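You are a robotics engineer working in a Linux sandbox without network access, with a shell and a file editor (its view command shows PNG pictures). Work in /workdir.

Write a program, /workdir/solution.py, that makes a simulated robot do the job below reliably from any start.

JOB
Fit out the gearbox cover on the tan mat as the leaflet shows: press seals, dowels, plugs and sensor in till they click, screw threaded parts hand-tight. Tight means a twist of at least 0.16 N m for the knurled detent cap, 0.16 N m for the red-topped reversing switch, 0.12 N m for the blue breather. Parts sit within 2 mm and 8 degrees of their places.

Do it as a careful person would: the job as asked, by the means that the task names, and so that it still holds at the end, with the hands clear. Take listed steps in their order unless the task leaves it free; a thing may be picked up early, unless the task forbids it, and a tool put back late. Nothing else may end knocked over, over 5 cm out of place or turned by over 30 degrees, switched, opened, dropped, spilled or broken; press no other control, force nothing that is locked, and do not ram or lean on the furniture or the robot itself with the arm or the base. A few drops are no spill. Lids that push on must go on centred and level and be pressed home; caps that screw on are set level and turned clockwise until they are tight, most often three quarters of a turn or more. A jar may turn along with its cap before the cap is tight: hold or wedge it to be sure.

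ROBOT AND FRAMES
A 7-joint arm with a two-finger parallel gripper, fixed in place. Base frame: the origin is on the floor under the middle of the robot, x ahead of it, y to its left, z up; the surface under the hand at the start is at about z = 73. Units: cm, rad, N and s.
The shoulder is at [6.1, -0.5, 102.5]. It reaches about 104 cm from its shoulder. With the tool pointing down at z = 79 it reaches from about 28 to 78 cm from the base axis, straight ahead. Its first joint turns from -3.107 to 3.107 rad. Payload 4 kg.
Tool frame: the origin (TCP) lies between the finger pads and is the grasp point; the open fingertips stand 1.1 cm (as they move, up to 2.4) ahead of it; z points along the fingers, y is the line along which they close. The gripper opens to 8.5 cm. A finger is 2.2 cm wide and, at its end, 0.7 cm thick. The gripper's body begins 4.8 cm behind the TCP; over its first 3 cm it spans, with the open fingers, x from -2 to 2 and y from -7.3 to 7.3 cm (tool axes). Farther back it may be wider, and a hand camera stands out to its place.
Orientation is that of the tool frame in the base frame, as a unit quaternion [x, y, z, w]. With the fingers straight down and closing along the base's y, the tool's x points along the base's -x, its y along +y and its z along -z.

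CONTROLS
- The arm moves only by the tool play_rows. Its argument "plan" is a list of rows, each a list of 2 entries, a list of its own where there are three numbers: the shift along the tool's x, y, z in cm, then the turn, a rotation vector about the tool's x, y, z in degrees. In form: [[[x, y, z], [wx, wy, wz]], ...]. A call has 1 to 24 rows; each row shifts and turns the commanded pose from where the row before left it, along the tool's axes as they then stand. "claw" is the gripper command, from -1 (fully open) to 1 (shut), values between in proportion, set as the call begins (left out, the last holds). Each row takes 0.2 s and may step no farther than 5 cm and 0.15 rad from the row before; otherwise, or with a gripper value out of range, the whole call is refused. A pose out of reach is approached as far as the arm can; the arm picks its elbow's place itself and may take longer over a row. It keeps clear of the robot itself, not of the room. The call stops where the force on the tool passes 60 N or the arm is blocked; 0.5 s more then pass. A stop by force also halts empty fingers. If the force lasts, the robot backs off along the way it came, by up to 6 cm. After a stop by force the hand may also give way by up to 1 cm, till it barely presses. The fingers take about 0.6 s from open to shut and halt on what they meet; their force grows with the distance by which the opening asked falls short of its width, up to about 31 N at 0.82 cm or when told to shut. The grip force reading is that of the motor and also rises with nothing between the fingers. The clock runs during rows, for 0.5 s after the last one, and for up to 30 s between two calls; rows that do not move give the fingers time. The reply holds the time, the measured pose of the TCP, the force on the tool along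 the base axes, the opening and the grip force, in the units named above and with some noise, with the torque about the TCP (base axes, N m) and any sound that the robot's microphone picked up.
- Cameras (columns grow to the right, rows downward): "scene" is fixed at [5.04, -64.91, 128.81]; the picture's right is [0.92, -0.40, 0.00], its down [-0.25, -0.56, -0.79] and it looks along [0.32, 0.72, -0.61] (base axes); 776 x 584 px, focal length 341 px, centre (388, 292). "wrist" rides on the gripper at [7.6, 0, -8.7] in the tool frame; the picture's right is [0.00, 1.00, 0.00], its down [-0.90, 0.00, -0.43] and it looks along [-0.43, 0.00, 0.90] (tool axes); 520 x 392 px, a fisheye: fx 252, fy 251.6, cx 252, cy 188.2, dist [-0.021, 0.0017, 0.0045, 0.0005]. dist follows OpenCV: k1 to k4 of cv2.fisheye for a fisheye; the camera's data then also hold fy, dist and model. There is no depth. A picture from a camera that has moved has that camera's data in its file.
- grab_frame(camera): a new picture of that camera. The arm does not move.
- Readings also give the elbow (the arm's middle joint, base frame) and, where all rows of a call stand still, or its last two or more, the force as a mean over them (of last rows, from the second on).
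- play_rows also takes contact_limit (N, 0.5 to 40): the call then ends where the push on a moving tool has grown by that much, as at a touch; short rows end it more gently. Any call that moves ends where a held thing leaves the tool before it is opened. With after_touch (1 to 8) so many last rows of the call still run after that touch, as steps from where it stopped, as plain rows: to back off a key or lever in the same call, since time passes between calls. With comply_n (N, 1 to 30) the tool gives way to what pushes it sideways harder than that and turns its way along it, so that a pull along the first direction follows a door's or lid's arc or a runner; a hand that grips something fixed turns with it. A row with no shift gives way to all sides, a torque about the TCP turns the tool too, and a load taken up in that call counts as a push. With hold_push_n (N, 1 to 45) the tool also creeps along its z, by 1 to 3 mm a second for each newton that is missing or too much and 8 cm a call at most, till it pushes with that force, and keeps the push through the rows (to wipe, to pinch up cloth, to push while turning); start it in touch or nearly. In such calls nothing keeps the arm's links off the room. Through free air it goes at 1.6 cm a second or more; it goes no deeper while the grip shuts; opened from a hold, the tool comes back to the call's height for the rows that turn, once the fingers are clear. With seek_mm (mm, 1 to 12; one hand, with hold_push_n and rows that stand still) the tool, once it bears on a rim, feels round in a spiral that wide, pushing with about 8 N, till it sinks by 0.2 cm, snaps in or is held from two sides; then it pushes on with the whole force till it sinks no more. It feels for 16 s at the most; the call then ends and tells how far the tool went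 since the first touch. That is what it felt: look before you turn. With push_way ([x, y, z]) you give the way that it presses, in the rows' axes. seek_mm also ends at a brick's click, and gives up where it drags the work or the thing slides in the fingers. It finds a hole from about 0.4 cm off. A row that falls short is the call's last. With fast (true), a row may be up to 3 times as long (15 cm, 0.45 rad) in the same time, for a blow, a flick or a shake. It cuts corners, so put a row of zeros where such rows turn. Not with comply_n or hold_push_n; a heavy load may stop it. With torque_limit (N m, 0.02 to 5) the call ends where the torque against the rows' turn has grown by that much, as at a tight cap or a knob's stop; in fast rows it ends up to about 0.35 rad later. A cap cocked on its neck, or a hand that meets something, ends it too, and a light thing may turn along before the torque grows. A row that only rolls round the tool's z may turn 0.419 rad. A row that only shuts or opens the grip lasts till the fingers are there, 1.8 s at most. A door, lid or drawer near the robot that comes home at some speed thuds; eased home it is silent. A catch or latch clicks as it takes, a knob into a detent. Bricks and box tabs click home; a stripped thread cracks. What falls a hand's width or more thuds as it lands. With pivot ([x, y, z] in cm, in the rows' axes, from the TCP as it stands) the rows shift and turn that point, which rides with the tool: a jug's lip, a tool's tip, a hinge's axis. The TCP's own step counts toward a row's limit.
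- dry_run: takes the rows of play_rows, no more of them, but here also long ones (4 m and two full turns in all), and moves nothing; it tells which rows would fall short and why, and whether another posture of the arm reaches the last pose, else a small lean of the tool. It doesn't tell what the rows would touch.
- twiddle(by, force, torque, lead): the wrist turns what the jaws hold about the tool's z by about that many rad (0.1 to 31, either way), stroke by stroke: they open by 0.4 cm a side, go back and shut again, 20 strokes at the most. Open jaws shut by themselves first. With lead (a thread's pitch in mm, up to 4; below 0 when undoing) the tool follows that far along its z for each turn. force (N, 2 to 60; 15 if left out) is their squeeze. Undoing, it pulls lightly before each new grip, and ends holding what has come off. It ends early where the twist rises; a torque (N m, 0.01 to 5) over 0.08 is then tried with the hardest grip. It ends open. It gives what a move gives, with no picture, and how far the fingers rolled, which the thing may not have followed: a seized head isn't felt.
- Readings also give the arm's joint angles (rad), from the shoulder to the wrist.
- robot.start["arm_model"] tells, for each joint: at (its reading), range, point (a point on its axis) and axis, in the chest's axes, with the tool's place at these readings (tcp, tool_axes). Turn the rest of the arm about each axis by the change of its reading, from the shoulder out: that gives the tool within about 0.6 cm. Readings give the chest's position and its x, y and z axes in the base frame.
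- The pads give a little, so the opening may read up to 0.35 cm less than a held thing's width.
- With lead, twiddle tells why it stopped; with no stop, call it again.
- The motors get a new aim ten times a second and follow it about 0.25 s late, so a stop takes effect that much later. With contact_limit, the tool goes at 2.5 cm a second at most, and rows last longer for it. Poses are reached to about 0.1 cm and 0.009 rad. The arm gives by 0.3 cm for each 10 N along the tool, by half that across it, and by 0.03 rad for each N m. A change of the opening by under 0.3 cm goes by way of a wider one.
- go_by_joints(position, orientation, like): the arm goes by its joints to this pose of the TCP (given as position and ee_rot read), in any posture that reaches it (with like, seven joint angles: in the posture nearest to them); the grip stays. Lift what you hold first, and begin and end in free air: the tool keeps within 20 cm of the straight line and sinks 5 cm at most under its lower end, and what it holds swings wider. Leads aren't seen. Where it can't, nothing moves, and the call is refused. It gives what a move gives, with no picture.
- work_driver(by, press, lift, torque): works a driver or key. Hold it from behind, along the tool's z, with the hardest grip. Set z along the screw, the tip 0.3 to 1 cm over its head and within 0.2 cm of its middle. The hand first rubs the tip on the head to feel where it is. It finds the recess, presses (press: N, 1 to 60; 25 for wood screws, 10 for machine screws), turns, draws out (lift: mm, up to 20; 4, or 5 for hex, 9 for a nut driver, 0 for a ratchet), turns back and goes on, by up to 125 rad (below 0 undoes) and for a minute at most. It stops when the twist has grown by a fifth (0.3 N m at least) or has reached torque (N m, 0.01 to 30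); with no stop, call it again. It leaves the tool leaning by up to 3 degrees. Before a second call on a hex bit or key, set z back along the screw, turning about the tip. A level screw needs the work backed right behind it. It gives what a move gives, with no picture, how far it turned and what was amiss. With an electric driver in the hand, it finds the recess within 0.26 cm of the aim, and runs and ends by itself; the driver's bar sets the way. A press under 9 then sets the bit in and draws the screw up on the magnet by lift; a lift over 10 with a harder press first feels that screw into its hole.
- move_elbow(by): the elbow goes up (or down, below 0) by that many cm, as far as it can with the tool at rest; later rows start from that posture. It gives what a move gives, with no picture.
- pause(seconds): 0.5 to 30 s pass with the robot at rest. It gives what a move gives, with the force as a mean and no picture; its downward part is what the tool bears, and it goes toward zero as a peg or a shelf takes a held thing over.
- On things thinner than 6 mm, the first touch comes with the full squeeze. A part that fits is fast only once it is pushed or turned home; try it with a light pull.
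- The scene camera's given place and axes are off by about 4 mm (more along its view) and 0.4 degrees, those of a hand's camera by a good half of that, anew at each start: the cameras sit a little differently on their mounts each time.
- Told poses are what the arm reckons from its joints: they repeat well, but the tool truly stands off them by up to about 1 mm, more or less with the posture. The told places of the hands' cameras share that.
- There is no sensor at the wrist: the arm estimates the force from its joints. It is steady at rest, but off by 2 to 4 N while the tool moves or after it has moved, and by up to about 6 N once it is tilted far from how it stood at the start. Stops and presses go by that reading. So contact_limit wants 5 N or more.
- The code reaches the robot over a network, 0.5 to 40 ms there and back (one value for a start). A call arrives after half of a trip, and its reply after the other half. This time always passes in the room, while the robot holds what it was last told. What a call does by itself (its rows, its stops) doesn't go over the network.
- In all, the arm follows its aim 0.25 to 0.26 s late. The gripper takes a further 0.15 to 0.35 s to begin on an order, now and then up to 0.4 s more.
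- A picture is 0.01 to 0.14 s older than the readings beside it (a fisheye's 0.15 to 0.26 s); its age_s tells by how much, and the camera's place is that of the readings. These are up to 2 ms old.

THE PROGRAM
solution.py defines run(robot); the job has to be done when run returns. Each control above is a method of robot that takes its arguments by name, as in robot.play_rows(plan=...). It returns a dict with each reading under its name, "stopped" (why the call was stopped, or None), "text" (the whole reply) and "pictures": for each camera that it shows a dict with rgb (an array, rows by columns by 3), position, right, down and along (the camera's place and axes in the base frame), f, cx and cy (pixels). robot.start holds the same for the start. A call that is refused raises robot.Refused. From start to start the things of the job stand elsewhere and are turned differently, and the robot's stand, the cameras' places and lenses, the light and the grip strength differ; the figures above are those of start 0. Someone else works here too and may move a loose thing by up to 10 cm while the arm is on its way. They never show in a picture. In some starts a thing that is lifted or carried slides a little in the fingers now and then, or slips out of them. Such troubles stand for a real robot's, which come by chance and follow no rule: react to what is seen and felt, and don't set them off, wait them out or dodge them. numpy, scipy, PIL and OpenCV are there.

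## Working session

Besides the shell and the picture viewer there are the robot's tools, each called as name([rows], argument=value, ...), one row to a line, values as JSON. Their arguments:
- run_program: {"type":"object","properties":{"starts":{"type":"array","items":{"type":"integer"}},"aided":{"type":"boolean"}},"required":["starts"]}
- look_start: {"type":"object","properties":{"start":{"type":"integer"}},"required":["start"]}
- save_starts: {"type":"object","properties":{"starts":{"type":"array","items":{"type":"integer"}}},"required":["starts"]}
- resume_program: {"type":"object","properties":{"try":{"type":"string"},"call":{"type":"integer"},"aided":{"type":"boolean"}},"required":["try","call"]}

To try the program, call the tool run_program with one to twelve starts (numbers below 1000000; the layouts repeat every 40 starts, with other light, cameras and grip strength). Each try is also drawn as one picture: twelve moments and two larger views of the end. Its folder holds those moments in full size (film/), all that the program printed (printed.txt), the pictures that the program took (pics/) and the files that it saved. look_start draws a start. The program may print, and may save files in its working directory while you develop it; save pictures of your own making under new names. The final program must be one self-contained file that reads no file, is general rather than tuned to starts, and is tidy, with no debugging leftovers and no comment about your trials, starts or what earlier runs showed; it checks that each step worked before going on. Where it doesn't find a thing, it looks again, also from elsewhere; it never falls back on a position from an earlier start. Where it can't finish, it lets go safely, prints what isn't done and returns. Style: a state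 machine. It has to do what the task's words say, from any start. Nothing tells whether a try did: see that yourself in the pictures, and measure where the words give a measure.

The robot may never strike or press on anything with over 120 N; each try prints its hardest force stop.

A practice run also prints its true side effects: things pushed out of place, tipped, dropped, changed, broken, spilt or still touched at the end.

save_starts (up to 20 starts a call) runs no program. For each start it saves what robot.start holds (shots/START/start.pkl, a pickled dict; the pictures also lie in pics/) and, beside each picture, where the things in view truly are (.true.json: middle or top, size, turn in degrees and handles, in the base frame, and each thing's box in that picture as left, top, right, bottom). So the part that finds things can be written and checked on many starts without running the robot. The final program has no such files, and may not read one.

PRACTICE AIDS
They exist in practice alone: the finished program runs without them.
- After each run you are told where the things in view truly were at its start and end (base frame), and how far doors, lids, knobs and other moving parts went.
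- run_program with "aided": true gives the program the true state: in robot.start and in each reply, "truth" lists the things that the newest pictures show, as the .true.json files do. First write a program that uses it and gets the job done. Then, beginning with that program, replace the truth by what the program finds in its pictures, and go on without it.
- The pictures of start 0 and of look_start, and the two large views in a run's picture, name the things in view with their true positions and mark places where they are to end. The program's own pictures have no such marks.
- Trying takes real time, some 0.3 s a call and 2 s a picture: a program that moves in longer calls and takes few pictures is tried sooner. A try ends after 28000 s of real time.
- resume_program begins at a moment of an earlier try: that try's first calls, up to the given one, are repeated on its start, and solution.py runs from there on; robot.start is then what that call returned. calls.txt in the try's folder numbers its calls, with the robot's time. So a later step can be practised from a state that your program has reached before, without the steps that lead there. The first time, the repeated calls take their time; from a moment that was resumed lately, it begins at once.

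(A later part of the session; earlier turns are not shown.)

```bash
cd /workdir && cat src/35_search.py src/40_plan.py
```

```text
def level_grid(reach, step):
    values = np.arange(-reach, reach + step / 2, step)
    return np.stack(np.meshgrid(values, values, [0.0]), -1).reshape(-1, 3)


def resting(kind, point, axes):
    """A part with these axes that rests on the level of the point, its middle above it."""
    part = Part(kind, np.zeros(3), axes)
    return part.moved(point - at_height(part.middle, part.corners[:, 2].min()))


def stances(kind, upright):
    """The axes with which a part can rest: standing, or else lying and on its head."""
    if upright:
        return [turn_z(a) for a in np.radians(np.arange(0, {SENSOR: 360, SWITCH: 60}.get(kind, 1), 30))]
    if kind.width > 2 * kind.stack[-1].high:
        return []
    rolls = (-np.pi / 2, np.pi / 2) if kind is SENSOR else (np.pi / 6,)
    even = len(kind.stack) == 1 and kind is not CAP
    lying = [Rotation.from_euler("ZYZ", [a, np.pi / 2 - kind.rest, roll]).as_matrix()
             for a in np.radians(np.arange(0, 180 if even else 360, 22.5)) for roll in rolls]
    return lying + [axes @ np.diag([1, -1, -1]) for axes in stances(kind, True) if kind in (BREATHER, SWITCH, PLUG)]


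def best_shift(scenes, part, shifts):
    fit, shown = sum(scene.match(part, shifts) for scene in scenes)
    best = fit.argmax()
    return part.moved(shifts[best], float(fit[best]), float(shown[best]))


def refine(scenes, part, reach=0.6):
    """Fits a part's place closely, and its turn about the vertical where that shows."""
    part = best_shift(scenes, part, level_grid(reach, 0.1))
    if part.kind.flats or abs(part.axes[2, 2]) < 0.95:
        for step in np.radians([16, 8, 4, 2]):
            turned = [Part(part.kind, part.middle + turn_z(a) @ (part.foot - part.middle), turn_z(a) @ part.axes)
                      for a in (-step, 0, step)]
            part = max((best_shift(scenes, p, level_grid(0.4, 0.05)) for p in turned), key=lambda p: p.score)
    return best_shift(scenes, part, level_grid(0.16, 0.02))


def best_stance(scenes, kind, place, upright, reach):
    """The best match of a kind round a place, or None where no picture shows it."""
    near = [scene for scene in scenes if scene.shows(place)]
    shifts = level_grid(reach, 0.16)
    tries = [best_shift(near, resting(kind, place, axes), shifts) for axes in stances(kind, upright) if near]
    return max(tries, key=lambda part: part.score, default=None)


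def identify(scenes, part):
    """Tells whether a part stands, lies or is on its head, and fits it closely."""
    place = at_height(part.middle, part.corners[:, 2].min())
    near = [scene for scene in scenes if scene.shows(place)]
    fits = [refine(near, fit) for fit in (best_stance(near, part.kind, place, up, 1.6) for up in (True, False)) if fit]
    return max(fits, key=lambda fit: fit.score * (1.1 if fit.upright else 1), default=part)


def convincing(part):
    return part is not None and part.score > max(100, 0.6 * part.shown)


def odd_places(scenes, station):
    """Places on the bench where something unexplained shows."""
    x, y = np.meshgrid(np.arange(*BENCH[0], 0.25), np.arange(*BENCH[1], 0.25))
    points = station.cover.to_base(np.stack([x, y, 0 * x + TABLE + 1], -1))
    oddness = np.zeros(x.shape, np.float32)
    for scene in scenes:
        odd = (np.max([scene.odds(look) for look in LOOKS[1:]], 0) > 1) * scene.unexplained
        rays = points - scene.view.eye
        seen = sample(odd, scene.view.project(points)) * (-rays[..., 2] > 0.6 * np.linalg.norm(rays, axis=-1))
        oddness = np.maximum(oddness, cv2.GaussianBlur(np.float32(seen), (0, 0), 2))
    places = []
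    while oddness.max() > 0.45 and len(places) < 60:
        row, column = np.unravel_index(oddness.argmax(), oddness.shape)
        places.append(at_height(points[row, column], TABLE))
        cv2.circle(oddness, (int(column), int(row)), 11, 0, -1)
    return places


def find_parts(scenes, station, wanted, known):
    """Finds the wanted kinds, the clearest first, in what the known parts leave unexplained."""
    wanted, found = list(wanted), []

    def propose(kind, place, upright):
        part = best_stance(scenes, kind, place, upright, 2.9)
        if convincing(part) and station.can_hold(part):
            pool.append((part, place, upright, len(found)))

    for upright in (True, False):
        for scene in scenes:
            scene.explain(known + found)
        pool = []
        for place in odd_places(scenes, station) if wanted else []:
            for kind in dict.fromkeys(wanted):
                propose(kind, place, upright)
        while pool and wanted:
            pool.sort(key=lambda entry: entry[0].score - 0.5 * entry[0].shown)
            part, place, upright, age = pool.pop()
            if part.kind not in wanted:
                continue
            if all(np.linalg.norm(other.middle - part.middle) > 7 for other in found[age:]):
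                found.append(identify(scenes, part))
                wanted.remove(part.kind)
                for scene in scenes:
                    scene.explain(known + found)
            propose(part.kind, place, upright)
    return found


# ---------------------------------------------------------------- grips and placings

# Heights of the part's foot: where it meets its bore, where it stops when it is set in, and
# where it ends. The twist is asked of a threaded part, well above what counts as tight.
Step = namedtuple("Step", "kind bore entry set seat finish twist", defaults=[0.0])
STEPS = (
    Step(LARGE_BEARING, "large", 76.94, 76.2, 76.2, "slip"),
    Step(SMALL_BEARING, "small", 76.94, 76.2, 76.2, "slip"),
    Step(LARGE_SEAL, "large", 77.7, 77.2, 76.94, "click"),
    Step(SMALL_SEAL, "small", 77.6, 77.2, 76.94, "click"),
    Step(PLUNGER, "detent", 78.54, 76.2, 76.2, "slip"),
    Step(SPRING, "detent", 80.0, 77.25, 77.25, "slip"),
    Step(CAP, "detent", 80.0, 78.3, 77.8, "screw", 0.22),
    Step(BREATHER, "vent", 78.23, 77.6, 77.1, "screw", 0.17),
    Step(SWITCH, "switch", 77.62, 77.2, 76.7, "screw", 0.22),
    Step(SENSOR, "sensor", 78.02, 76.7, 76.32, "click"),
    Step(DOWEL, "dowel 1", 77.33, 76.6, 76.2, "click"),
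    Step(DOWEL, "dowel 2", 77.33, 76.6, 76.2, "click"),
    Step(PLUG, "port 1", 77.23, 76.7, 76.4, "click"),
    Step(PLUG, "port 2", 77.23, 76.7, 76.4, "click"),
    Step(PLUG, "port 3", 77.23, 76.7, 76.4, "click"),
)
SOFT = (LARGE_SEAL, SMALL_SEAL)
STAND_OFF = 6.0
SWIVELS = np.radians(np.arange(-135, 136, 15))
TILT_RANGE = np.radians([-42, 62])

Grip = namedtuple("Grip", "cost pose opening width")


def azimuth(way):
    return np.arctan2(way[1], way[0])


def backed(pose, distance):
    return shifted(pose, -distance * tool_axes(pose.heading, pose.tilt)[:, 2])


def headings_at(point, angle=None, spacing=2 * np.pi):
    """Headings that the wrist can take at a point: all, or those at a spacing from an angle."""
    bearing = bearing_of(point)
    if angle is None:
        return bearing + SWIVELS
    return bearing + wrap(angle - bearing + np.arange(0, 6.2, spacing))


def cramp(room):
    """What it costs to work with so little room."""
    return 12 * np.maximum(0.8 - room, 0) ** 2 + 0.15 * np.maximum(2.0 - room, 0)


def tips_at(point, width, heading, tilt, floor):
    """The pose with the fingertips round a point; leaning, their lower corner stays off the floor."""
    inset = 0.5 * np.clip(tilt / 0.35, -1, 1)
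    dip = (1.1 - abs(inset)) * abs(np.sin(tilt))
    point = at_height(point, max(point[2] + dip / 2, floor + 0.17 + dip))
    return Pose(point - tool_axes(heading, tilt) @ [-inset, 0, fingertip(width)], heading, tilt)


class Held:
    """A part in the tool's frame."""

    def __init__(self, part, pose):
        axes = tool_axes(pose.heading, pose.tilt)
        self.kind, self.part = part.kind, Part(part.kind, (part.foot - pose.point) @ axes, axes.T @ part.axes)
        axis = part.axes[:, 2]
        self.crosswise = abs(self.part.axes[1, 2]) < 0.3
        self.tilt = pose.tilt
        self.slope = np.arctan2(axis[2], axis @ flat(pose.heading))

    def centre(self):
        """The closing jaws have brought its axis between them."""
        self.part = self.part.moved([0, -self.part.middle[1], 0])

    def tilt_for(self, slope):
        """The tool's tilt that gives the part's axis this slope."""
        return self.tilt + wrap(slope - self.slope)

    def at(self, pose):
        axes = tool_axes(pose.heading, pose.tilt)
        return Part(self.kind, pose.point + axes @ self.part.foot, axes @ self.part.axes)

    def pose_for(self, foot, heading, tilt):
        return Pose(foot - tool_axes(heading, tilt) @ self.part.foot, heading, tilt)

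    def resting_tilt(self):
        """The tilt for setting it down as near to standing as the hand can, and how many regrips remain."""
        upside_down = self.at(Pose(np.zeros(3), 0.0, self.tilt)).axes[2, 2] < -0.7
        for rank, slope in ((0, np.pi / 2), (1, 0.0), (1, np.pi))[:1 + 2 * upside_down] if self.crosswise else ():
            if TILT_RANGE[0] < self.tilt_for(slope) < TILT_RANGE[1]:
                return self.tilt_for(slope), rank
        return self.tilt, 2 + upside_down


def placing(station, held, step):
    """The best pose that sets the held part into its bore, or None if it needs a new grip."""
    tilt = held.tilt_for(np.pi / 2)
    foot = at_height(bore_centre(station.cover, step.bore), step.set)
    headings = headings_at(foot)
    if held.kind is SENSOR:
        ear = azimuth(held.at(Pose(foot, 0.0, tilt)).axes[:, 0])
        headings = headings_at(foot, station.cover.angle + np.pi - ear)
    poses = [held.pose_for(foot, heading, tilt) for heading in headings]
    poses = [pose for pose in poses if reachable(pose) and reachable(shifted(pose, 1.5 * UP))]
    allowed = least_tilt(at_height(foot, 80.0)) + (0.04 if step.finish == "screw" else 0.15)
    if not (poses and held.crosswise and abs(tilt) < allowed):
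        return None
    room = station.room(poses, held.kind.width + 0.7, station.at_bore(step.bore))
    costs = cramp(room) + [0.2 * abs(pose.heading - bearing_of(foot)) for pose in poses]
    return poses[costs.argmin()] if room[costs.argmin()] > 0.1 else None


def least_tilt(point):
    """The tilt that the tool needs to have its fingertips at a point."""
    poses = (tips_at(point, 1.0, bearing_of(point), tilt, TABLE) for tilt in np.radians(np.arange(0, 60)))
    return next((pose.tilt for pose in poses if reachable(pose)), np.pi / 3)


def holds(part):
    """The ways to take a part, as (point for the fingertips, width, headings, tilts)."""
    kind, axis, floor = part.kind, part.axes[:, 2], part.corners[:, 2].min()
    leaning = np.radians(np.arange(-40, 61, 5))
    if abs(axis[2]) > 0.95:
        flats = azimuth(part.axes[:, 0])
        headings = headings_at(part.foot, flats, kind.flats) if kind.flats else headings_at(part.foot)
        if part.upright:
            return [(part.foot + kind.hold * UP, kind.width, headings, np.radians(np.arange(-12, 49, 3)))]
        return [(at_height(part.foot, floor + 0.3), kind.width, headings, leaning)]
    head = at_height(part.foot + axis * (kind.hold + part.length) / 2, floor)
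    return [(head, kind.width, headings_at(head, azimuth(axis), np.pi), leaning),
            (at_height(part.middle, floor), part.length, headings_at(head, azimuth(axis) + np.pi / 2, np.pi), leaning)]


def best_grip(station, part, step):
    """The grip that has room and brings the part nearest to its bore, or None."""
    floor, options = part.corners[:, 2].min(), []
    for point, width, headings, tilts in holds(part):
        poses = [tips_at(point, width, heading, tilt, floor) for heading in headings for tilt in tilts]
        for pose in (pose for pose in poses if reachable(pose) and reachable(backed(pose, STAND_OFF))):
            held = Held(part, pose)
            tilt, rank = held.resting_tilt()
            cost = 2.5 * rank + abs(pose.tilt) + abs(tilt) + 0.5 * (tilt < -0.5)
            options.append((cost + 0.2 * abs(pose.heading - bearing_of(point)), pose, width, held))
    best = None
    for cost, pose, width, held in sorted(options, key=lambda option: option[0]):
        if best and cost > best.cost:
            break
        way = [pose, backed(pose, 2), backed(pose, 4), backed(pose, STAND_OFF), shifted(pose, 2 * UP)]
        cost += 0 if placing(station, held, step) else 1.0
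        for play, risk in ((1.5, 0.0), (0.7, 0.4)):
            room = min(station.room(way, opening, [part]).min() for opening in (width, width + play))
            if room > 0 and not (best and cost + risk + cramp(room) > best.cost):
                best = Grip(cost + risk + cramp(room), pose, width + play, width)
    return best


def resting_place(station, held, near):
    """The pose that sets the held part down on a free spot of the mat within easy reach."""
    tilt, rank = held.resting_tilt()
    spots = station.cover.to_base(box_points((MAT[0][0] + 4, 9), (MAT[1][0] + 4, MAT[1][1] - 3), (TABLE, TABLE), 1.5)[::2])
    free = np.min([station.gap(spots + height * UP) for height in (0.5, 4)], 0)
    out = np.linalg.norm((spots - SHOULDER)[:, :2], axis=1)
    costs = (0.02 * np.linalg.norm(spots - near, axis=1) + 0.25 * np.maximum(6.5 + 2 * rank - free, 0)
             + 0.2 * np.maximum(out - (56 if rank else 66), 0) + 0.2 * np.maximum(36 - out, 0))
    best = (np.inf, None)
    for cost, spot in sorted(zip(costs, spots), key=lambda option: option[0])[:150]:
        if cost > best[0]:
            break
        poses = []
        for heading in headings_at(spot)[::2]:
            part = held.at(Pose(np.zeros(3), heading, tilt))
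            poses.append(Pose(spot - at_height(part.middle, part.corners[:, 2].min()), heading, tilt))
        for pose in (pose for pose in poses if reachable(pose) and reachable(backed(pose, STAND_OFF))):
            room = station.room([pose, backed(pose, 3)], held.kind.width + 1.2).min()
            total = cost + cramp(room) + 0.1 * abs(pose.heading - bearing_of(spot))
            best = min(best, (total, pose), key=lambda option: option[0])
    return best[1]


def working_pose(station, point, opening, bore):
    """The steepest pose with room that has the fingertips at a point over a bore."""
    tilt = least_tilt(point)
    poses = [Pose(point - tool_axes(heading, tilt)[:, 2] * fingertip(opening), heading, tilt)
             for heading in headings_at(point)]
    poses = [pose for pose in poses if reachable(pose)] or [poses[len(poses) // 2]]
    room = station.room(poses, opening, station.at_bore(bore))
    return poses[np.argmin(cramp(room) + [0.2 * abs(pose.heading - bearing_of(point)) for pose in poses])]
```

```bash
cd /workdir && cat src/50_job.py dev/trace.py
```

```text
# ---------------------------------------------------------------- the job

COVER_VIEWS = (((-2, 0, 77), 21, -1.5), ((-2, 0, 77), 27, 0.0), ((-2, 0, 77), 21, 1.5))
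MAT_VIEWS = tuple(((x, y, TABLE), 28, 0.0) for x, y in ((16, 30), (-10, 26), (-15, 0), (-10, -26), (14, -29)))
CLOSE_VIEWS = tuple(((x, y, TABLE), 22, swivel) for x, y, swivel in (
    (22, 30, -0.4), (6, 28, 0.5), (-12, 30, 0.5), (-14, 12, -0.8), (-14, -8, 0.8), (-14, -28, -0.5),
    (0, -17, 0.6), (4, -30, -0.5), (22, -29, 0.4), (10, -7, 0.0), (10, 8, 0.0)))
TOUCH = 6
PRESSES = (14, 26, 40)
MAX_TRIES = 12


class Job:
    """A state machine: each state does one thing, checks it and returns the next state."""

    def __init__(self, robot):
        self.robot, self.arm = robot, Arm(robot)
        self.mount = np.zeros(6)
        self.station = None
        self.todo, self.undone = list(STEPS), []
        self.step = self.part = self.held = None
        self.tries = 0

    def run(self):
        state = self.find_cover
        while state:
            try:
                state = state()
            except self.robot.Refused as refusal:
                state = self.recover(refusal)

    # ------------------------------------------------------------ tools of the states

    def look(self):
        return View(self.robot.grab_frame(camera="wrist")["pictures"]["wrist"], self.arm, self.mount)

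    def move(self, *poses, **options):
        """A move through free air, taken up again once if it is stopped with an empty hand."""
        return self.arm.go(*poses, **options) or (not self.held and self.arm.go(poses[-1], **options))

    def travel(self, goal, opening=None, rest=0):
        load = self.held.part.corners if self.held else None
        path = self.station.route(self.arm.pose, goal, max(self.arm.opening, opening or 0), load)
        return self.move(*path, opening=opening, rest=rest) and np.linalg.norm(self.arm.point - goal.point) < 0.6

    def tour(self, sights):
        """Pictures of points in the cover's frame, each from a distance and with a swivel."""
        views = []
        for point, distance, swivel in sights:
            pose = self.station.viewpoint(self.station.cover.to_base(point), distance, swivel)
            if pose:
                self.travel(pose, FULL_OPENING, rest=2)
                views.append(self.look())
        return views

    def missing(self):
        """The kinds that are still needed and whose place is not known."""
        kinds = [step.kind for step in self.todo]
        for part in self.station.loose:
            if part.kind in kinds:
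                kinds.remove(part.kind)
        return kinds

    def review(self, scenes):
        """Forgets the loose parts that are no longer where they were; True if all are there."""
        loose, gone = self.station.loose, []
        for part in loose:
            for scene in scenes:
                scene.explain([other for other in loose if other is not part])
            near = [scene for scene in scenes if scene.shows_well(part)]
            if near and not convincing(best_shift(near, part, level_grid(0.4, 0.1))):
                gone.append(part)
        self.station.loose = [part for part in loose if part not in gone]
        return not gone

    def take_stock(self, views):
        scenes = [Scene(view, self.station) for view in views]
        self.review(scenes)
        self.station.loose += find_parts(scenes, self.station, self.missing(), self.station.loose)

    def holding(self):
        return self.arm.opening > 0.5 * self.held.kind.width and not self.arm.heard("thud")

    def foot_height(self):
        return self.held.at(self.arm.pose).foot[2]

    def feel_down(self, pose, depth, force, step=0.2):
        """From a pose straight down till the push has grown by the force; True at a touch."""
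        return not self.arm.go(shifted(pose, -depth * UP), step=step, contact_limit=force)

    def let_go(self, play=0.9):
        """Opens a little and draws the hand back."""
        self.arm.wait(3, opening=self.held.kind.width + play if self.held else None)
        self.held = None
        self.move(backed(self.arm.pose, 1.5), within_reach(backed(self.arm.pose, 4)), step=2.0)

    # ------------------------------------------------------------ getting to know the station

    def find_cover(self):
        arm = self.arm
        cover, score = search_cover(View(self.robot.start["pictures"]["wrist"], arm, self.mount))
        first = bearing_of(cover.origin) if score > 0.5 else 0.4
        arm.go(within_reach(arm.pose._replace(point=at_height(arm.point, 110))), opening=FULL_OPENING)
        arm.unfold(at_height(SHOULDER + 40 * flat(first), 110))
        for bearing in first + np.array([0, -0.5, -1.0, -1.5, 0.5, 1.0]):
            arm.go(Pose(at_height(SHOULDER + 54 * flat(bearing), 106), bearing, 0.25), rest=2)
            view = self.look()
            cover, score = search_cover(view)
            if score > 0.6:
                cover, self.mount, _ = fit_cover([view], cover, self.mount)
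                self.station = Station(cover)
                return self.survey
        return self.finish

    def survey(self):
        views = self.tour(COVER_VIEWS + MAT_VIEWS)
        cover, self.mount, error = fit_cover(views, self.station.cover, self.mount)
        if error > 0.5:
            self.tries += 1
            return self.find_cover if self.tries < 3 else self.finish
        self.station = Station(cover)
        leaflet = find_leaflet([Scene(view, self.station) for view in views], cover)
        if leaflet:
            self.station.place_leaflet(*leaflet)
        self.take_stock(views)
        if self.missing():
            self.take_stock(self.tour(CLOSE_VIEWS))
        return self.next_step

    def search(self):
        """Looks for what has gone: round the place where the hand is, then ever more widely."""
        x, y, _ = self.station.cover.to_local(self.arm.point)
        round_here = [((x, y, TABLE), 25, swivel) for swivel in (-0.9, 0.9)]
        for sights in (round_here, COVER_VIEWS + MAT_VIEWS, CLOSE_VIEWS):
            self.take_stock(self.tour(sights))
            if not self.missing():
                break
        if not any(part.kind is self.step.kind for part in self.station.loose):
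            return self.give_up("it was not found")
        return self.approach

    # ------------------------------------------------------------ one step of the leaflet

    def next_step(self):
        if not self.todo:
            return self.finish
        self.step, self.tries = self.todo[0], 0
        if any(step.bore == self.step.bore for step, _ in self.undone):
            return self.give_up("the part below it is not in")
        if max(abs(self.arm.joints[2]), abs(self.arm.joints[4])) > 0.5:
            rest = at_height(SHOULDER + 42 * flat(bearing_of(self.station.cover.origin)), 104)
            self.travel(Pose(rest, self.arm.pose.heading, 0.0))
            self.arm.unfold(rest)
        return self.approach

    def approach(self):
        """Chooses a part and a grip, and looks at the part from just before the grip."""
        self.tries += 1
        if self.tries > MAX_TRIES:
            return self.give_up("it took too many tries")
        station = self.station
        parts = [part for part in station.loose if part.kind is self.step.kind]
        if not parts:
            return self.search
        grips = [(best_grip(station, part, self.step), part) for part in parts]
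        if not any(grip for grip, _ in grips):
            return self.give_up("the hand has no room to take it")
        grip, part = min((option for option in grips if option[0]), key=lambda option: option[0].cost)
        self.travel(backed(grip.pose, STAND_OFF), grip.opening, rest=2)
        scene = Scene(self.look(), station)
        scene.explain([other for other in station.loose if other is not part])
        seen = refine([scene], part)
        station.loose.remove(part)
        if not convincing(seen):
            return self.search
        station.loose.append(seen)
        if not self.review([scene]):
            return self.search
        self.part, self.grip = seen, best_grip(station, seen, self.step)
        if not self.grip or np.linalg.norm(seen.middle - part.middle) > 0.55:
            return self.approach
        return self.pick

    def pick(self):
        arm, part, grip = self.arm, self.part, self.grip
        self.travel(backed(grip.pose, 4), grip.opening)
        arm.go(backed(grip.pose, 2.2), step=2.0)
        if not arm.go(grip.pose, step=0.5, contact_limit=10):
            self.let_go()
            return self.approach
        arm.settle(grip.pose)
        arm.sounds.clear()
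        arm.wait(3, opening=grip.width - 0.6 if part.kind in SOFT else 0.0)
        self.held = Held(part, arm.pose)
        self.station.loose.remove(part)
        if abs(arm.opening - grip.width) > (0.8 if part.kind in SOFT or not part.upright else 0.35):
            self.held = None
            arm.wait(3, opening=grip.opening)
            self.let_go()
            return self.search
        self.held.centre()
        arm.go(shifted(arm.pose, 1.0 * UP), within_reach(shifted(arm.pose, 3.0 * UP)), step=1.0)
        if not self.holding():
            return self.lost
        return self.carry if placing(self.station, self.held, self.step) else self.set_down

    def set_down(self):
        """Puts the part on a free spot, standing if it can, to take it again with a better grip."""
        pose = resting_place(self.station, self.held, self.part.foot)
        self.travel(within_reach(shifted(pose, 2.5 * UP)))
        if not self.holding():
            return self.lost
        self.arm.go(shifted(pose, 0.6 * UP), step=1.0)
        self.feel_down(pose, 0.0 if self.held.kind in SOFT else 0.15, 5, step=0.1)
        part = self.held.at(pose)
        self.let_go(1.2)
        if part.upright:
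            self.station.loose.append(part)
            return self.approach
        return self.search

    def lost(self):
        self.held = None
        self.arm.wait(5)
        self.move(within_reach(shifted(self.arm.pose, 3 * UP)))
        return self.search

    def carry(self):
        """Takes the part to just above its bore."""
        step = self.step
        self.target = placing(self.station, self.held, step)
        self.travel(within_reach(shifted(self.target, (step.entry - step.set + 2.5) * UP)), rest=1)
        return self.set_in if self.holding() else self.lost

    def set_in(self):
        """Lowers the part into its bore, feeling for the bore if it lands on the rim."""
        arm, step, target = self.arm, self.step, self.target
        above = shifted(target, (step.entry - step.set + 0.35) * UP)
        arm.go(above, step=1.0)
        arm.settle(above)
        if not self.holding():
            return self.lost
        self.feel_down(target, 0.3 if step.finish == "screw" else 0.0, TOUCH, step=0.15)
        if self.foot_height() > step.set + 0.25 and step.kind not in SOFT:
            down = -UP @ arm.axes
            arm.wait(2, hold_push_n=9, seek_mm=6, push_way=down.tolist())
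            if self.foot_height() > step.set + 0.25:
                arm.go(within_reach(shifted(above, 2.5 * UP)), step=1.0)
                return self.set_down if self.holding() else self.lost
        if step.finish == "screw":
            return self.screw
        self.let_go(0.7)
        return self.press

    def press(self):
        """Presses the part home with the fingertips and checks its height by touch."""
        arm, step = self.arm, self.step
        if step.kind is SPRING:
            return self.done
        top = at_height(bore_centre(self.station.cover, step.bore), step.seat + step.kind.stack[-1].high)
        opening = max(step.kind.width - 1.6, 0.0) if step.kind.width > 2 else 0.0
        pose = working_pose(self.station, top, opening, step.bore)
        above = shifted(pose, (step.set - step.seat + 0.7) * UP)
        arm.go(within_reach(shifted(arm.pose._replace(point=above.point), 1.5 * UP)))
        self.move(within_reach(shifted(above, 1.5 * UP)), above, opening=opening)
        arm.settle(above, 0.1)
        for force in PRESSES if step.finish == "click" else (TOUCH,):
            touched = self.feel_down(pose, 0.25 + 0.035 * force, force, step=0.12)
            height = arm.point[2] - pose.point[2]
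            clicked = step.finish != "click" or arm.heard("snap", "click")
            arm.go(shifted(pose, (max(height, 0) + 0.3) * UP))
            if clicked:
                break
        self.move(within_reach(backed(above, 3)))
        if touched and clicked and abs(height) < 0.25:
            return self.done
        return self.give_up(f"it stands {height:.2f} cm off its seat" if clicked else "it did not click")

    def screw(self):
        arm, step = self.arm, self.step
        for _ in range(2):
            arm.read(self.robot.twiddle(by=24.0, lead=1.5, torque=step.twist))
            if arm.stopped:
                break
        tight, height = "torque asked" in (arm.stopped or ""), self.foot_height() - step.seat
        self.held = None
        self.let_go()
        if tight and abs(height) < 0.3:
            return self.done
        return self.give_up(f"it stopped {height:.2f} cm off its seat")

    def done(self):
        step, cover = self.todo.pop(0), self.station.cover
        foot = at_height(bore_centre(cover, step.bore), step.seat)
        self.station.fitted.append(Part(step.kind, foot, turn_z(cover.angle + np.pi)))
        return self.next_step

    # ------------------------------------------------------------ ending

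    def give_up(self, why):
        self.undone.append((self.todo.pop(0), why))
        return self.next_step

    def recover(self, refusal):
        print("refused", refusal)
        return None

    def finish(self):
        self.arm.go(within_reach(self.arm.pose._replace(point=at_height(self.arm.point, max(self.arm.point[2], 95)))))
        for step, why in self.undone + [(step, "the cover was not found") for step in self.todo]:
            print(f"Not done: {step.kind.name} ({step.bore}): {why}.")
        if not self.undone and not self.todo:
            print("All parts are fitted.")


def run(robot):
    Job(robot).run()


# ---- development tracing (not part of the final program)
import pickle as _pk, time as _tm, traceback as _tb
_LOG = open('log.txt', 'w', buffering=1); _PICS = []
def _log(*a): print(*a, file=_LOG)
class _Spy:
    def __init__(s, robot): s.r = robot; s.start = robot.start; s.Refused = robot.Refused; s.n = 0; s.job = None; s.t = 0
    def __getattr__(s, name):
        f = getattr(s.r, name)
        def call(**k):
            s.n += 1; o = f(**k); s.t = o.get('t', s.t)
            if name == 'grab_frame':
                j = s.job; _PICS.append(dict(tag=j.state, n=s.n, pic=o['pictures']['wrist'], point=j.arm.point, axes=j.arm.axes, opening=j.arm.opening, truth=o.get('truth'), step=j.step and (j.step.kind.name, j.step.bore),
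                    loose=j.station and [(p.kind.name, p.foot, p.axes) for p in j.station.loose], fitted=j.station and [(p.kind.name, p.foot, p.axes) for p in j.station.fitted], held=j.held and (j.held.part.foot, j.held.part.axes)))
                _log(f'   {s.n} picture {len(_PICS)-1}'); s.truth = o.get('truth')
            else:
                extra = [l for l in o['text'].split('\n') if l.startswith(('heard', 'stopped', 'the tool went', 'fingers rolled', 'strokes'))]
                opts = {a: (round(b, 2) if isinstance(b, float) else b) for a, b in k.items() if a not in ('plan', 'like', 'position', 'orientation', 'push_way')}
                _log(f"   {s.n} t{s.t:.0f} {name if name != 'play_rows' else len(k['plan'])} {opts or ''} p{o['position']} f{np.round(o['contact_force']).astype(int).tolist()} w{o['grip_width']} g{o['grip_force']:.0f} {' | '.join(extra)[:170]}")
            return o
        return call
def _truth(job, spy, tag):
    if 'truth' not in spy.start or not job.step: return
    job.look(); ts = [t for t in spy.truth if t['name'] == job.step.kind.name]
    if not ts: _log('  TRUTH', tag, 'unseen'); return
    t = min(ts, key=lambda t: np.linalg.norm(np.array(t['centre']) - job.arm.point)); c = np.array(t['centre'])
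    if job.step.kind is SENSOR: c = c + 0.8 * flat(np.radians(t['yaw'] + 90))
    s = f"  TRUTH {tag} {t['centre']} yaw {t['yaw']} tilt {t['tilt']} z {t['foot_top_z']} from bore {np.round((c - bore_centre(job.station.cover, job.step.bore))[:2], 2)}"
    if job.held: s += f" in hand off {np.round((c - job.held.at(job.arm.pose).middle) @ job.arm.axes, 2)}"
    _log(s)
def _run(self):
    spy = self.robot; spy.job = self; state = self.find_cover
    try:
        while state:
            self.state = state.__name__; t = _tm.process_time()
            a = self.arm; _log(f"{self.state} {self.step.kind.name + '/' + self.step.bore if self.step else ''} sw {np.degrees(a.pose.heading - bearing_of(a.point)):.0f} tilt {np.degrees(a.pose.tilt):.0f} j {np.round(a.joints, 1).tolist()}")
            if self.state in TRUTH_AT: _truth(self, spy, self.state)
            if self.state == 'pick': _log(f'  part {self.part.foot.round(2)} axis {self.part.axes[:, 2].round(2)} q {self.part.score / max(self.part.shown, 1):.2f} grip cost {self.grip.cost:.2f} w {self.grip.width} open {self.grip.opening:.1f} tilt {np.degrees(self.grip.pose.tilt):.0f}')
            n = len(self.undone)
            try: state = state()
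            except self.robot.Refused as refusal: _log('REFUSED', refusal); state = self.recover(refusal)
            if len(self.undone) > n: _log('GAVE UP', self.undone[-1][1])
            if self.state in ('survey', 'search') and self.station: _log('  missing', [k.name for k in self.missing()], 'odd', [(p.kind.name, p.middle.round(1), p.axes[:, 2].round(2)) for p in self.station.loose if not p.upright])
    except Exception:
        _log(_tb.format_exc()); raise
    finally:
        st = self.station
        _pk.dump(dict(D=_PICS, cover=st and (*st.cover.origin[:2], st.cover.angle), mount=self.mount, leaflet=st and st.leaflet_place), open('data.pkl', 'wb'))
TRUTH_AT = ('carry', 'set_down', 'set_in', 'press', 'done', 'lost')
Job.run = _run
def run(robot):
    Job(_Spy(robot)).run()
```

```bash
cd /workdir && ls runs | tail -8 && cut -c1-230 runs/010_start3/log.txt | sed -n 1,140p
```

```text
009_start22
009_start28
009_start7
009_start8
009_start9
010_start17
010_start3
010_start6
find_cover  sw -151 tilt 0 j [-0.2, 0.5, 0.6, 1.3, -0.3, 1.4, -2.4]
   1 t2 2 {'claw': -1.0} p[48.49, -24.31, 110.01] f[-1, 0, -1] w8.52 g0 
   2 t10 go_by_joints  p[43.44, -14.81, 109.99] f[0, -1, 0] w8.52 g0 
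   3 t12 6  p[56.51, -19.8, 105.99] f[1, -1, 0] w8.52 g0 
   4 picture 0
survey  sw 0 tilt 14 j [-0.3, 0.4, 0.1, 1.4, -0.0, 1.1, 0.0]
   5 t16 15 {'claw': -1.0} p[56.92, -14.54, 87.93] f[1, 0, 0] w8.52 g0 
   6 picture 1
   7 t20 15 {'claw': -1.0} p[50.14, -17.8, 93.95] f[1, 0, -1] w8.52 g0 
   8 picture 2
   9 t24 15 {'claw': -1.0} p[52.87, -24.83, 87.86] f[0, 1, 0] w8.52 g0 
   10 picture 3
   11 t26 11 {'claw': -1.0} p[67.71, 9.45, 90.85] f[-1, -1, -1] w8.52 g0 
   12 picture 4
   13 t28 8 {'claw': -1.0} p[41.61, 5.28, 90.89] f[1, 0, 0] w8.52 g0 
   14 picture 5
   15 t31 8 {'claw': -1.0} p[37.34, -17.26, 90.81] f[0, 0, 1] w8.52 g0 
   16 picture 6
   17 t33 8 {'claw': -1.0} p[43.64, -41.66, 90.92] f[0, 0, -1] w8.52 g0 
   18 picture 7
   19 t35 8 {'claw': -1.0} p[66.76, -45.54, 90.99] f[0, -1, 1] w8.52 g0 
   20 picture 8
  missing [] odd []
next_step  sw -0 tilt 12 j [-0.6, 1.1, 0.2, 0.4, -0.2, 1.4, 0.1]
approach large ball bearing/large sw -0 tilt 12 j [-0.6, 1.1, 0.2, 0.4, -0.2, 1.4, 0.1]
   21 t57 14 {'claw': -0.46} p[60.8, 5.57, 82.12] f[0, -1, 0] w6.19 g0 
   22 picture 9
pick large ball bearing/large sw 0 tilt -0 j [0.1, 0.8, 0.1, 1.4, -0.1, 0.9, 0.1]
  part [60.75  5.48 73.  ] axis [0. 0. 1.] q 1.51 grip cost 0.00 w 4.7 open 6.2 tilt 0
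   23 t58 1 {'claw': -0.46} p[60.75, 5.45, 79.88] f[0, 0, -1] w6.24 g0 
   24 t59 1  p[60.67, 5.5, 78.09] f[0, -1, -1] w6.19 g0 
   25 t60 5 {'contact_limit': 10} p[60.85, 5.4, 75.87] f[0, -1, -2] w6.19 g0 
   26 t61 1  p[60.69, 5.47, 75.92] f[0, -1, -2] w6.24 g0 
   27 t62 1  p[60.76, 5.52, 75.88] f[-1, -1, -1] w6.19 g0 
   28 t64 3 {'claw': 1.0} p[60.76, 5.5, 75.86] f[0, -1, -2] w4.68 g21 
   29 t65 4  p[60.76, 5.5, 78.89] f[0, 0, -3] w4.68 g20 
carry large ball bearing/large sw -0 tilt 0 j [0.1, 0.8, 0.1, 1.5, -0.1, 0.8, 0.0]
   30 picture 10
  TRUTH carry [60.9, 5.5, 76.8] yaw -150.0 tilt 0 z [76.0, 77.5] from bore [ 3.64 16.61] in hand off [ 0.15  0.01 -0.02]
   31 t67 5  p[57.26, -11.12, 82.29] f[1, 0, -2] w4.68 g21 
set_in large ball bearing/large sw 0 tilt 0 j [-0.1, 0.7, 0.1, 1.5, -0.1, 0.9, 0.1]
   32 picture 11
  TRUTH set_in [57.4, -11.2, 80.2] yaw -168.0 tilt 0 z [79.4, 81.0] from bore [ 0.14 -0.09] in hand off [ 0.18  0.05 -0.02]
   33 t68 3  p[57.29, -11.08, 80.13] f[1, -1, -1] w4.68 g20 
   34 t70 8 {'contact_limit': 6} p[57.27, -11.11, 79.12] f[1, -1, -1] w4.68 g21 
   35 t72 3 {'claw': -0.27} p[57.29, -11.08, 79.08] f[0, -1, 0] w5.4 g0 
   36 t73 3  p[57.3, -11.11, 83.17] f[0, 0, -1] w5.4 g0 
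press large ball bearing/large sw 0 tilt 0 j [-0.1, 0.7, 0.1, 1.5, -0.1, 0.9, 0.1]
   37 picture 12
  TRUTH press [57.4, -11.2, 77.0] yaw -168.0 tilt 0 z [76.2, 77.7] from bore [ 0.14 -0.09]
   38 t74 1  p[57.22, -11.09, 82.15] f[0, -1, -1] w5.4 g0 
   39 t75 1 {'claw': 0.27} p[57.3, -11.08, 80.78] f[1, -1, -1] w3.12 g0 
   40 t78 11 {'contact_limit': 6} p[57.24, -11.11, 80.0] f[0, 0, 0] w3.12 g0 stopped in row 11: the force on the tool changed by as much as was asked; the commanded pose now lies on the row's line, as far along as the tool got
   41 t78 1  p[57.26, -11.1, 80.35] f[1, -1, -1] w3.12 g0 
   42 t79 1  p[57.28, -11.14, 83.7] f[1, 0, -1] w3.12 g0 
done large ball bearing/large sw 0 tilt -0 j [-0.1, 0.7, 0.1, 1.5, -0.1, 0.9, 0.1]
   43 picture 13
  TRUTH done [57.4, -11.2, 77.0] yaw -168.0 tilt 0 z [76.2, 77.7] from bore [ 0.14 -0.09]
next_step large ball bearing/large sw 0 tilt -0 j [-0.1, 0.7, 0.1, 1.5, -0.1, 0.9, 0.1]
approach small ball bearing/small sw 0 tilt -0 j [-0.1, 0.7, 0.1, 1.5, -0.1, 0.9, 0.1]
   44 t82 8 {'claw': -0.18} p[39.41, -28.65, 82.1] f[1, 1, -1] w4.99 g0 
   45 picture 14
pick small ball bearing/small sw -0 tilt 0 j [-0.6, 0.6, 0.2, 1.8, -0.2, 0.7, 0.2]
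  part [ 39.42 -28.62  73.  ] axis [0. 0. 1.] q 1.67 grip cost 0.03 w 3.5 open 5.0 tilt 0
   46 t83 1 {'claw': -0.18} p[39.43, -28.64, 79.99] f[1, 0, -1] w4.99 g0 
   47 t83 1  p[39.38, -28.56, 78.25] f[1, 0, 0] w4.99 g0 
   48 t85 5 {'contact_limit': 10} p[39.46, -28.66, 76.09] f[1, -1, 0] w4.99 g0 
   49 t86 1  p[39.43, -28.64, 76.08] f[1, -1, 1] w4.99 g0 
   50 t87 3 {'claw': 1.0} p[39.44, -28.64, 76.09] f[1, -1, 0] w3.4 g20 
   51 t88 4  p[39.4, -28.59, 79.08] f[1, 0, -1] w3.4 g22 
carry small ball bearing/small sw -0 tilt 0 j [-0.6, 0.7, 0.2, 1.9, -0.2, 0.6, 0.2]
   52 picture 15
  TRUTH carry [39.5, -28.7, 76.7] yaw -177.0 tilt 0 z [76.0, 77.4] from bore [-20.96 -10.39] in hand off [ 0.18  0.02 -0.01]
   53 t91 9  p[60.55, -18.24, 82.52] f[0, 0, -1] w3.4 g21 
set_in small ball bearing/small sw 30 tilt 1 j [-0.3, 0.8, -0.0, 1.3, -0.0, 1.0, 0.5]
   54 picture 16
  TRUTH set_in [60.7, -18.3, 80.1] yaw -125.0 tilt 0 z [79.4, 80.8] from bore [0.24 0.01] in hand off [0.15 0.09 0.03]
   55 t92 3  p[60.47, -18.39, 80.37] f[0, 1, 0] w3.4 g20 
   56 t93 1  p[60.48, -18.26, 80.35] f[0, 0, 0] w3.4 g21 
   57 t95 8 {'contact_limit': 6} p[60.49, -18.37, 79.36] f[0, 0, -1] w3.4 g21 
   58 t96 3 {'claw': 0.01} p[60.49, -18.36, 79.37] f[0, 0, 0] w4.24 g0 
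   59 t98 3  p[60.49, -18.35, 83.38] f[1, 0, -1] w4.24 g0 
press small ball bearing/small sw 30 tilt 0 j [-0.3, 0.8, -0.0, 1.3, 0.0, 1.0, 0.5]
   60 picture 17
  TRUTH press [60.6, -18.4, 76.9] yaw -124.0 tilt 0 z [76.2, 77.6] from bore [ 0.14 -0.09]
   61 t98 1  p[60.45, -18.3, 82.21] f[1, 0, 0] w4.24 g0 
   62 t100 5 {'claw': 0.55} p[60.4, -18.29, 80.66] f[1, -1, 0] w1.92 g0 
   63 t103 10 {'contact_limit': 6} p[60.49, -18.33, 79.97] f[1, 0, 0] w1.92 g0 stopped in row 10: the force on the tool changed by as much as was asked; the commanded pose now lies on the row's line, as far along as the tool got
   64 t103 1  p[60.48, -18.33, 80.33] f[1, -1, -1] w1.92 g0 
   65 t104 1  p[60.43, -18.29, 83.61] f[2, 0, -1] w1.92 g0 
done small ball bearing/small sw -0 tilt -0 j [-0.3, 0.8, 0.1, 1.3, -0.1, 1.0, 0.1]
   66 picture 18
  TRUTH done [60.6, -18.4, 76.9] yaw -125.0 tilt 0 z [76.2, 77.6] from bore [ 0.14 -0.09]
next_step small ball bearing/small sw -0 tilt -0 j [-0.3, 0.8, 0.1, 1.3, -0.1, 1.0, 0.1]
approach large oil seal/large sw -0 tilt -0 j [-0.3, 0.8, 0.1, 1.3, -0.1, 1.0, 0.1]
   67 t108 15 {'claw': -0.69} p[41.7, 15.89, 81.45] f[1, 0, 0] w7.2 g0 
   68 picture 19
pick large oil seal/large sw 45 tilt -0 j [0.2, 0.6, -0.3, 2.0, 0.2, 0.6, 0.6]
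  part [41.71 15.8  73.  ] axis [0. 0. 1.] q 1.46 grip cost 0.16 w 5.7 open 7.2 tilt 0
   69 t110 1 {'claw': -0.69} p[41.72, 15.79, 79.28] f[0, -1, 0] w7.2 g0 
   70 t110 1  p[41.71, 15.84, 77.53] f[0, 0, -1] w7.2 g0 
   71 t112 5 {'contact_limit': 10} p[41.78, 15.75, 75.22] f[1, 0, 0] w7.2 g0 
   72 t112 1  p[41.62, 15.79, 75.31] f[1, 0, -1] w7.2 g0 
   73 t113 1  p[41.77, 15.82, 75.32] f[0, 0, -1] w7.2 g0 
   74 t114 1  p[41.65, 15.79, 75.29] f[0, 0, -2] w7.2 g0 
   75 t116 3 {'claw': -0.2} p[41.65, 15.79, 75.29] f[0, 0, -2] w5.08 g0 
   76 t117 4  p[41.68, 15.74, 78.31] f[0, 0, -2] w5.08 g0 
carry large oil seal/large sw 45 tilt 0 j [0.2, 0.6, -0.2, 2.0, 0.3, 0.5, 0.5]
   77 picture 20
  TRUTH carry [39.0, 10.4, 73.6] yaw 30.0 tilt 0 z [73.0, 74.2] from bore [-18.26  21.51] in hand off [-5.97 -0.64  3.02]
   78 t120 13  p[57.24, -11.15, 82.38] f[1, 0, 0] w5.08 g0 
set_in large oil seal/large sw -0 tilt -1 j [-0.2, 0.7, 0.1, 1.5, -0.1, 0.9, 0.1]
   79 picture 21
  TRUTH set_in [39.0, 10.4, 73.6] yaw 30.0 tilt 0 z [73.0, 74.2] from bore [-18.26  21.51] in hand off [-22.21 -17.35   7.33]
   80 t121 3  p[57.3, -11.08, 80.43] f[0, 1, -1] w5.08 g0 
   81 t122 1  p[57.18, -11.03, 80.3] f[0, 0, -1] w5.08 g0 
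   82 t123 1  p[57.24, -11.17, 80.32] f[0, 0, -1] w5.08 g0 
   83 t123 1  p[57.3, -11.08, 80.32] f[0, 1, -1] w5.08 g0 
   84 t125 6 {'contact_limit': 6} p[57.13, -11.13, 79.51] f[1, 1, -1] w5.08 g0 
   85 t127 3 {'claw': -0.51} p[57.12, -11.14, 79.5] f[1, 1, -1] w6.4 g0 
   86 t128 3  p[57.17, -11.16, 83.54] f[0, -1, 0] w6.4 g0 
press large oil seal/large sw 0 tilt 0 j [-0.2, 0.7, 0.1, 1.5, -0.1, 0.9, 0.1]
   87 picture 22
  TRUTH press [39.0, 10.4, 73.6] yaw 30.0 tilt 0 z [73.0, 74.2] from bore [-18.26  21.51]
   88 t129 1  p[57.28, -11.01, 82.78] f[1, 0, 0] w6.4 g0 
   89 t130 1 {'claw': 0.04} p[57.25, -11.13, 81.33] f[0, 0, 0] w4.08 g0 
   90 t133 15 {'contact_limit': 14} p[57.28, -11.13, 79.91] f[0, 0, 2] w4.12 g0 
   91 t134 1  p[57.2, -11.06, 80.47] f[1, 0, -2] w4.08 g0 
   92 t137 11 {'contact_limit': 26} p[57.29, -11.16, 79.84] f[-4, 0, 14] w4.24 g3 
   93 t138 1  p[57.31, -11.11, 79.88] f[1, -1, 1] w4.08 g0 
   94 t138 10 {'contact_limit': 40} p[57.31, -11.11, 79.88] f[1, 0, 0] w4.08 g0 stopped in row 1: the held thing left the tool; the commanded pose is now the measured one
   95 t139 1  p[57.27, -11.09, 80.69] f[0, 0, -1] w4.08 g0 
   96 t140 1  p[57.27, -11.14, 84.38] f[1, -1, 0] w4.08 g0 
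GAVE UP it did not click
next_step large oil seal/large sw 0 tilt 0 j [-0.2, 0.7, 0.1, 1.5, -0.1, 0.9, 0.1]
approach small oil seal/small sw 0 tilt 0 j [-0.2, 0.7, 0.1, 1.5, -0.1, 0.9, 0.1]
   97 t143 12 {'claw': -0.41} p[57.55, -51.76, 81.51] f[0, 1, -1] w6.0 g0 
   98 picture 23
pick small oil seal/small sw 15 tilt 3 j [-0.8, 1.3, 0.2, 0.4, -0.2, 1.4, 0.3]
  part [ 57.92 -51.97  73.  ] axis [0. 0. 1.] q 1.94 grip cost 0.42 w 4.5 open 6.0 tilt 6
```

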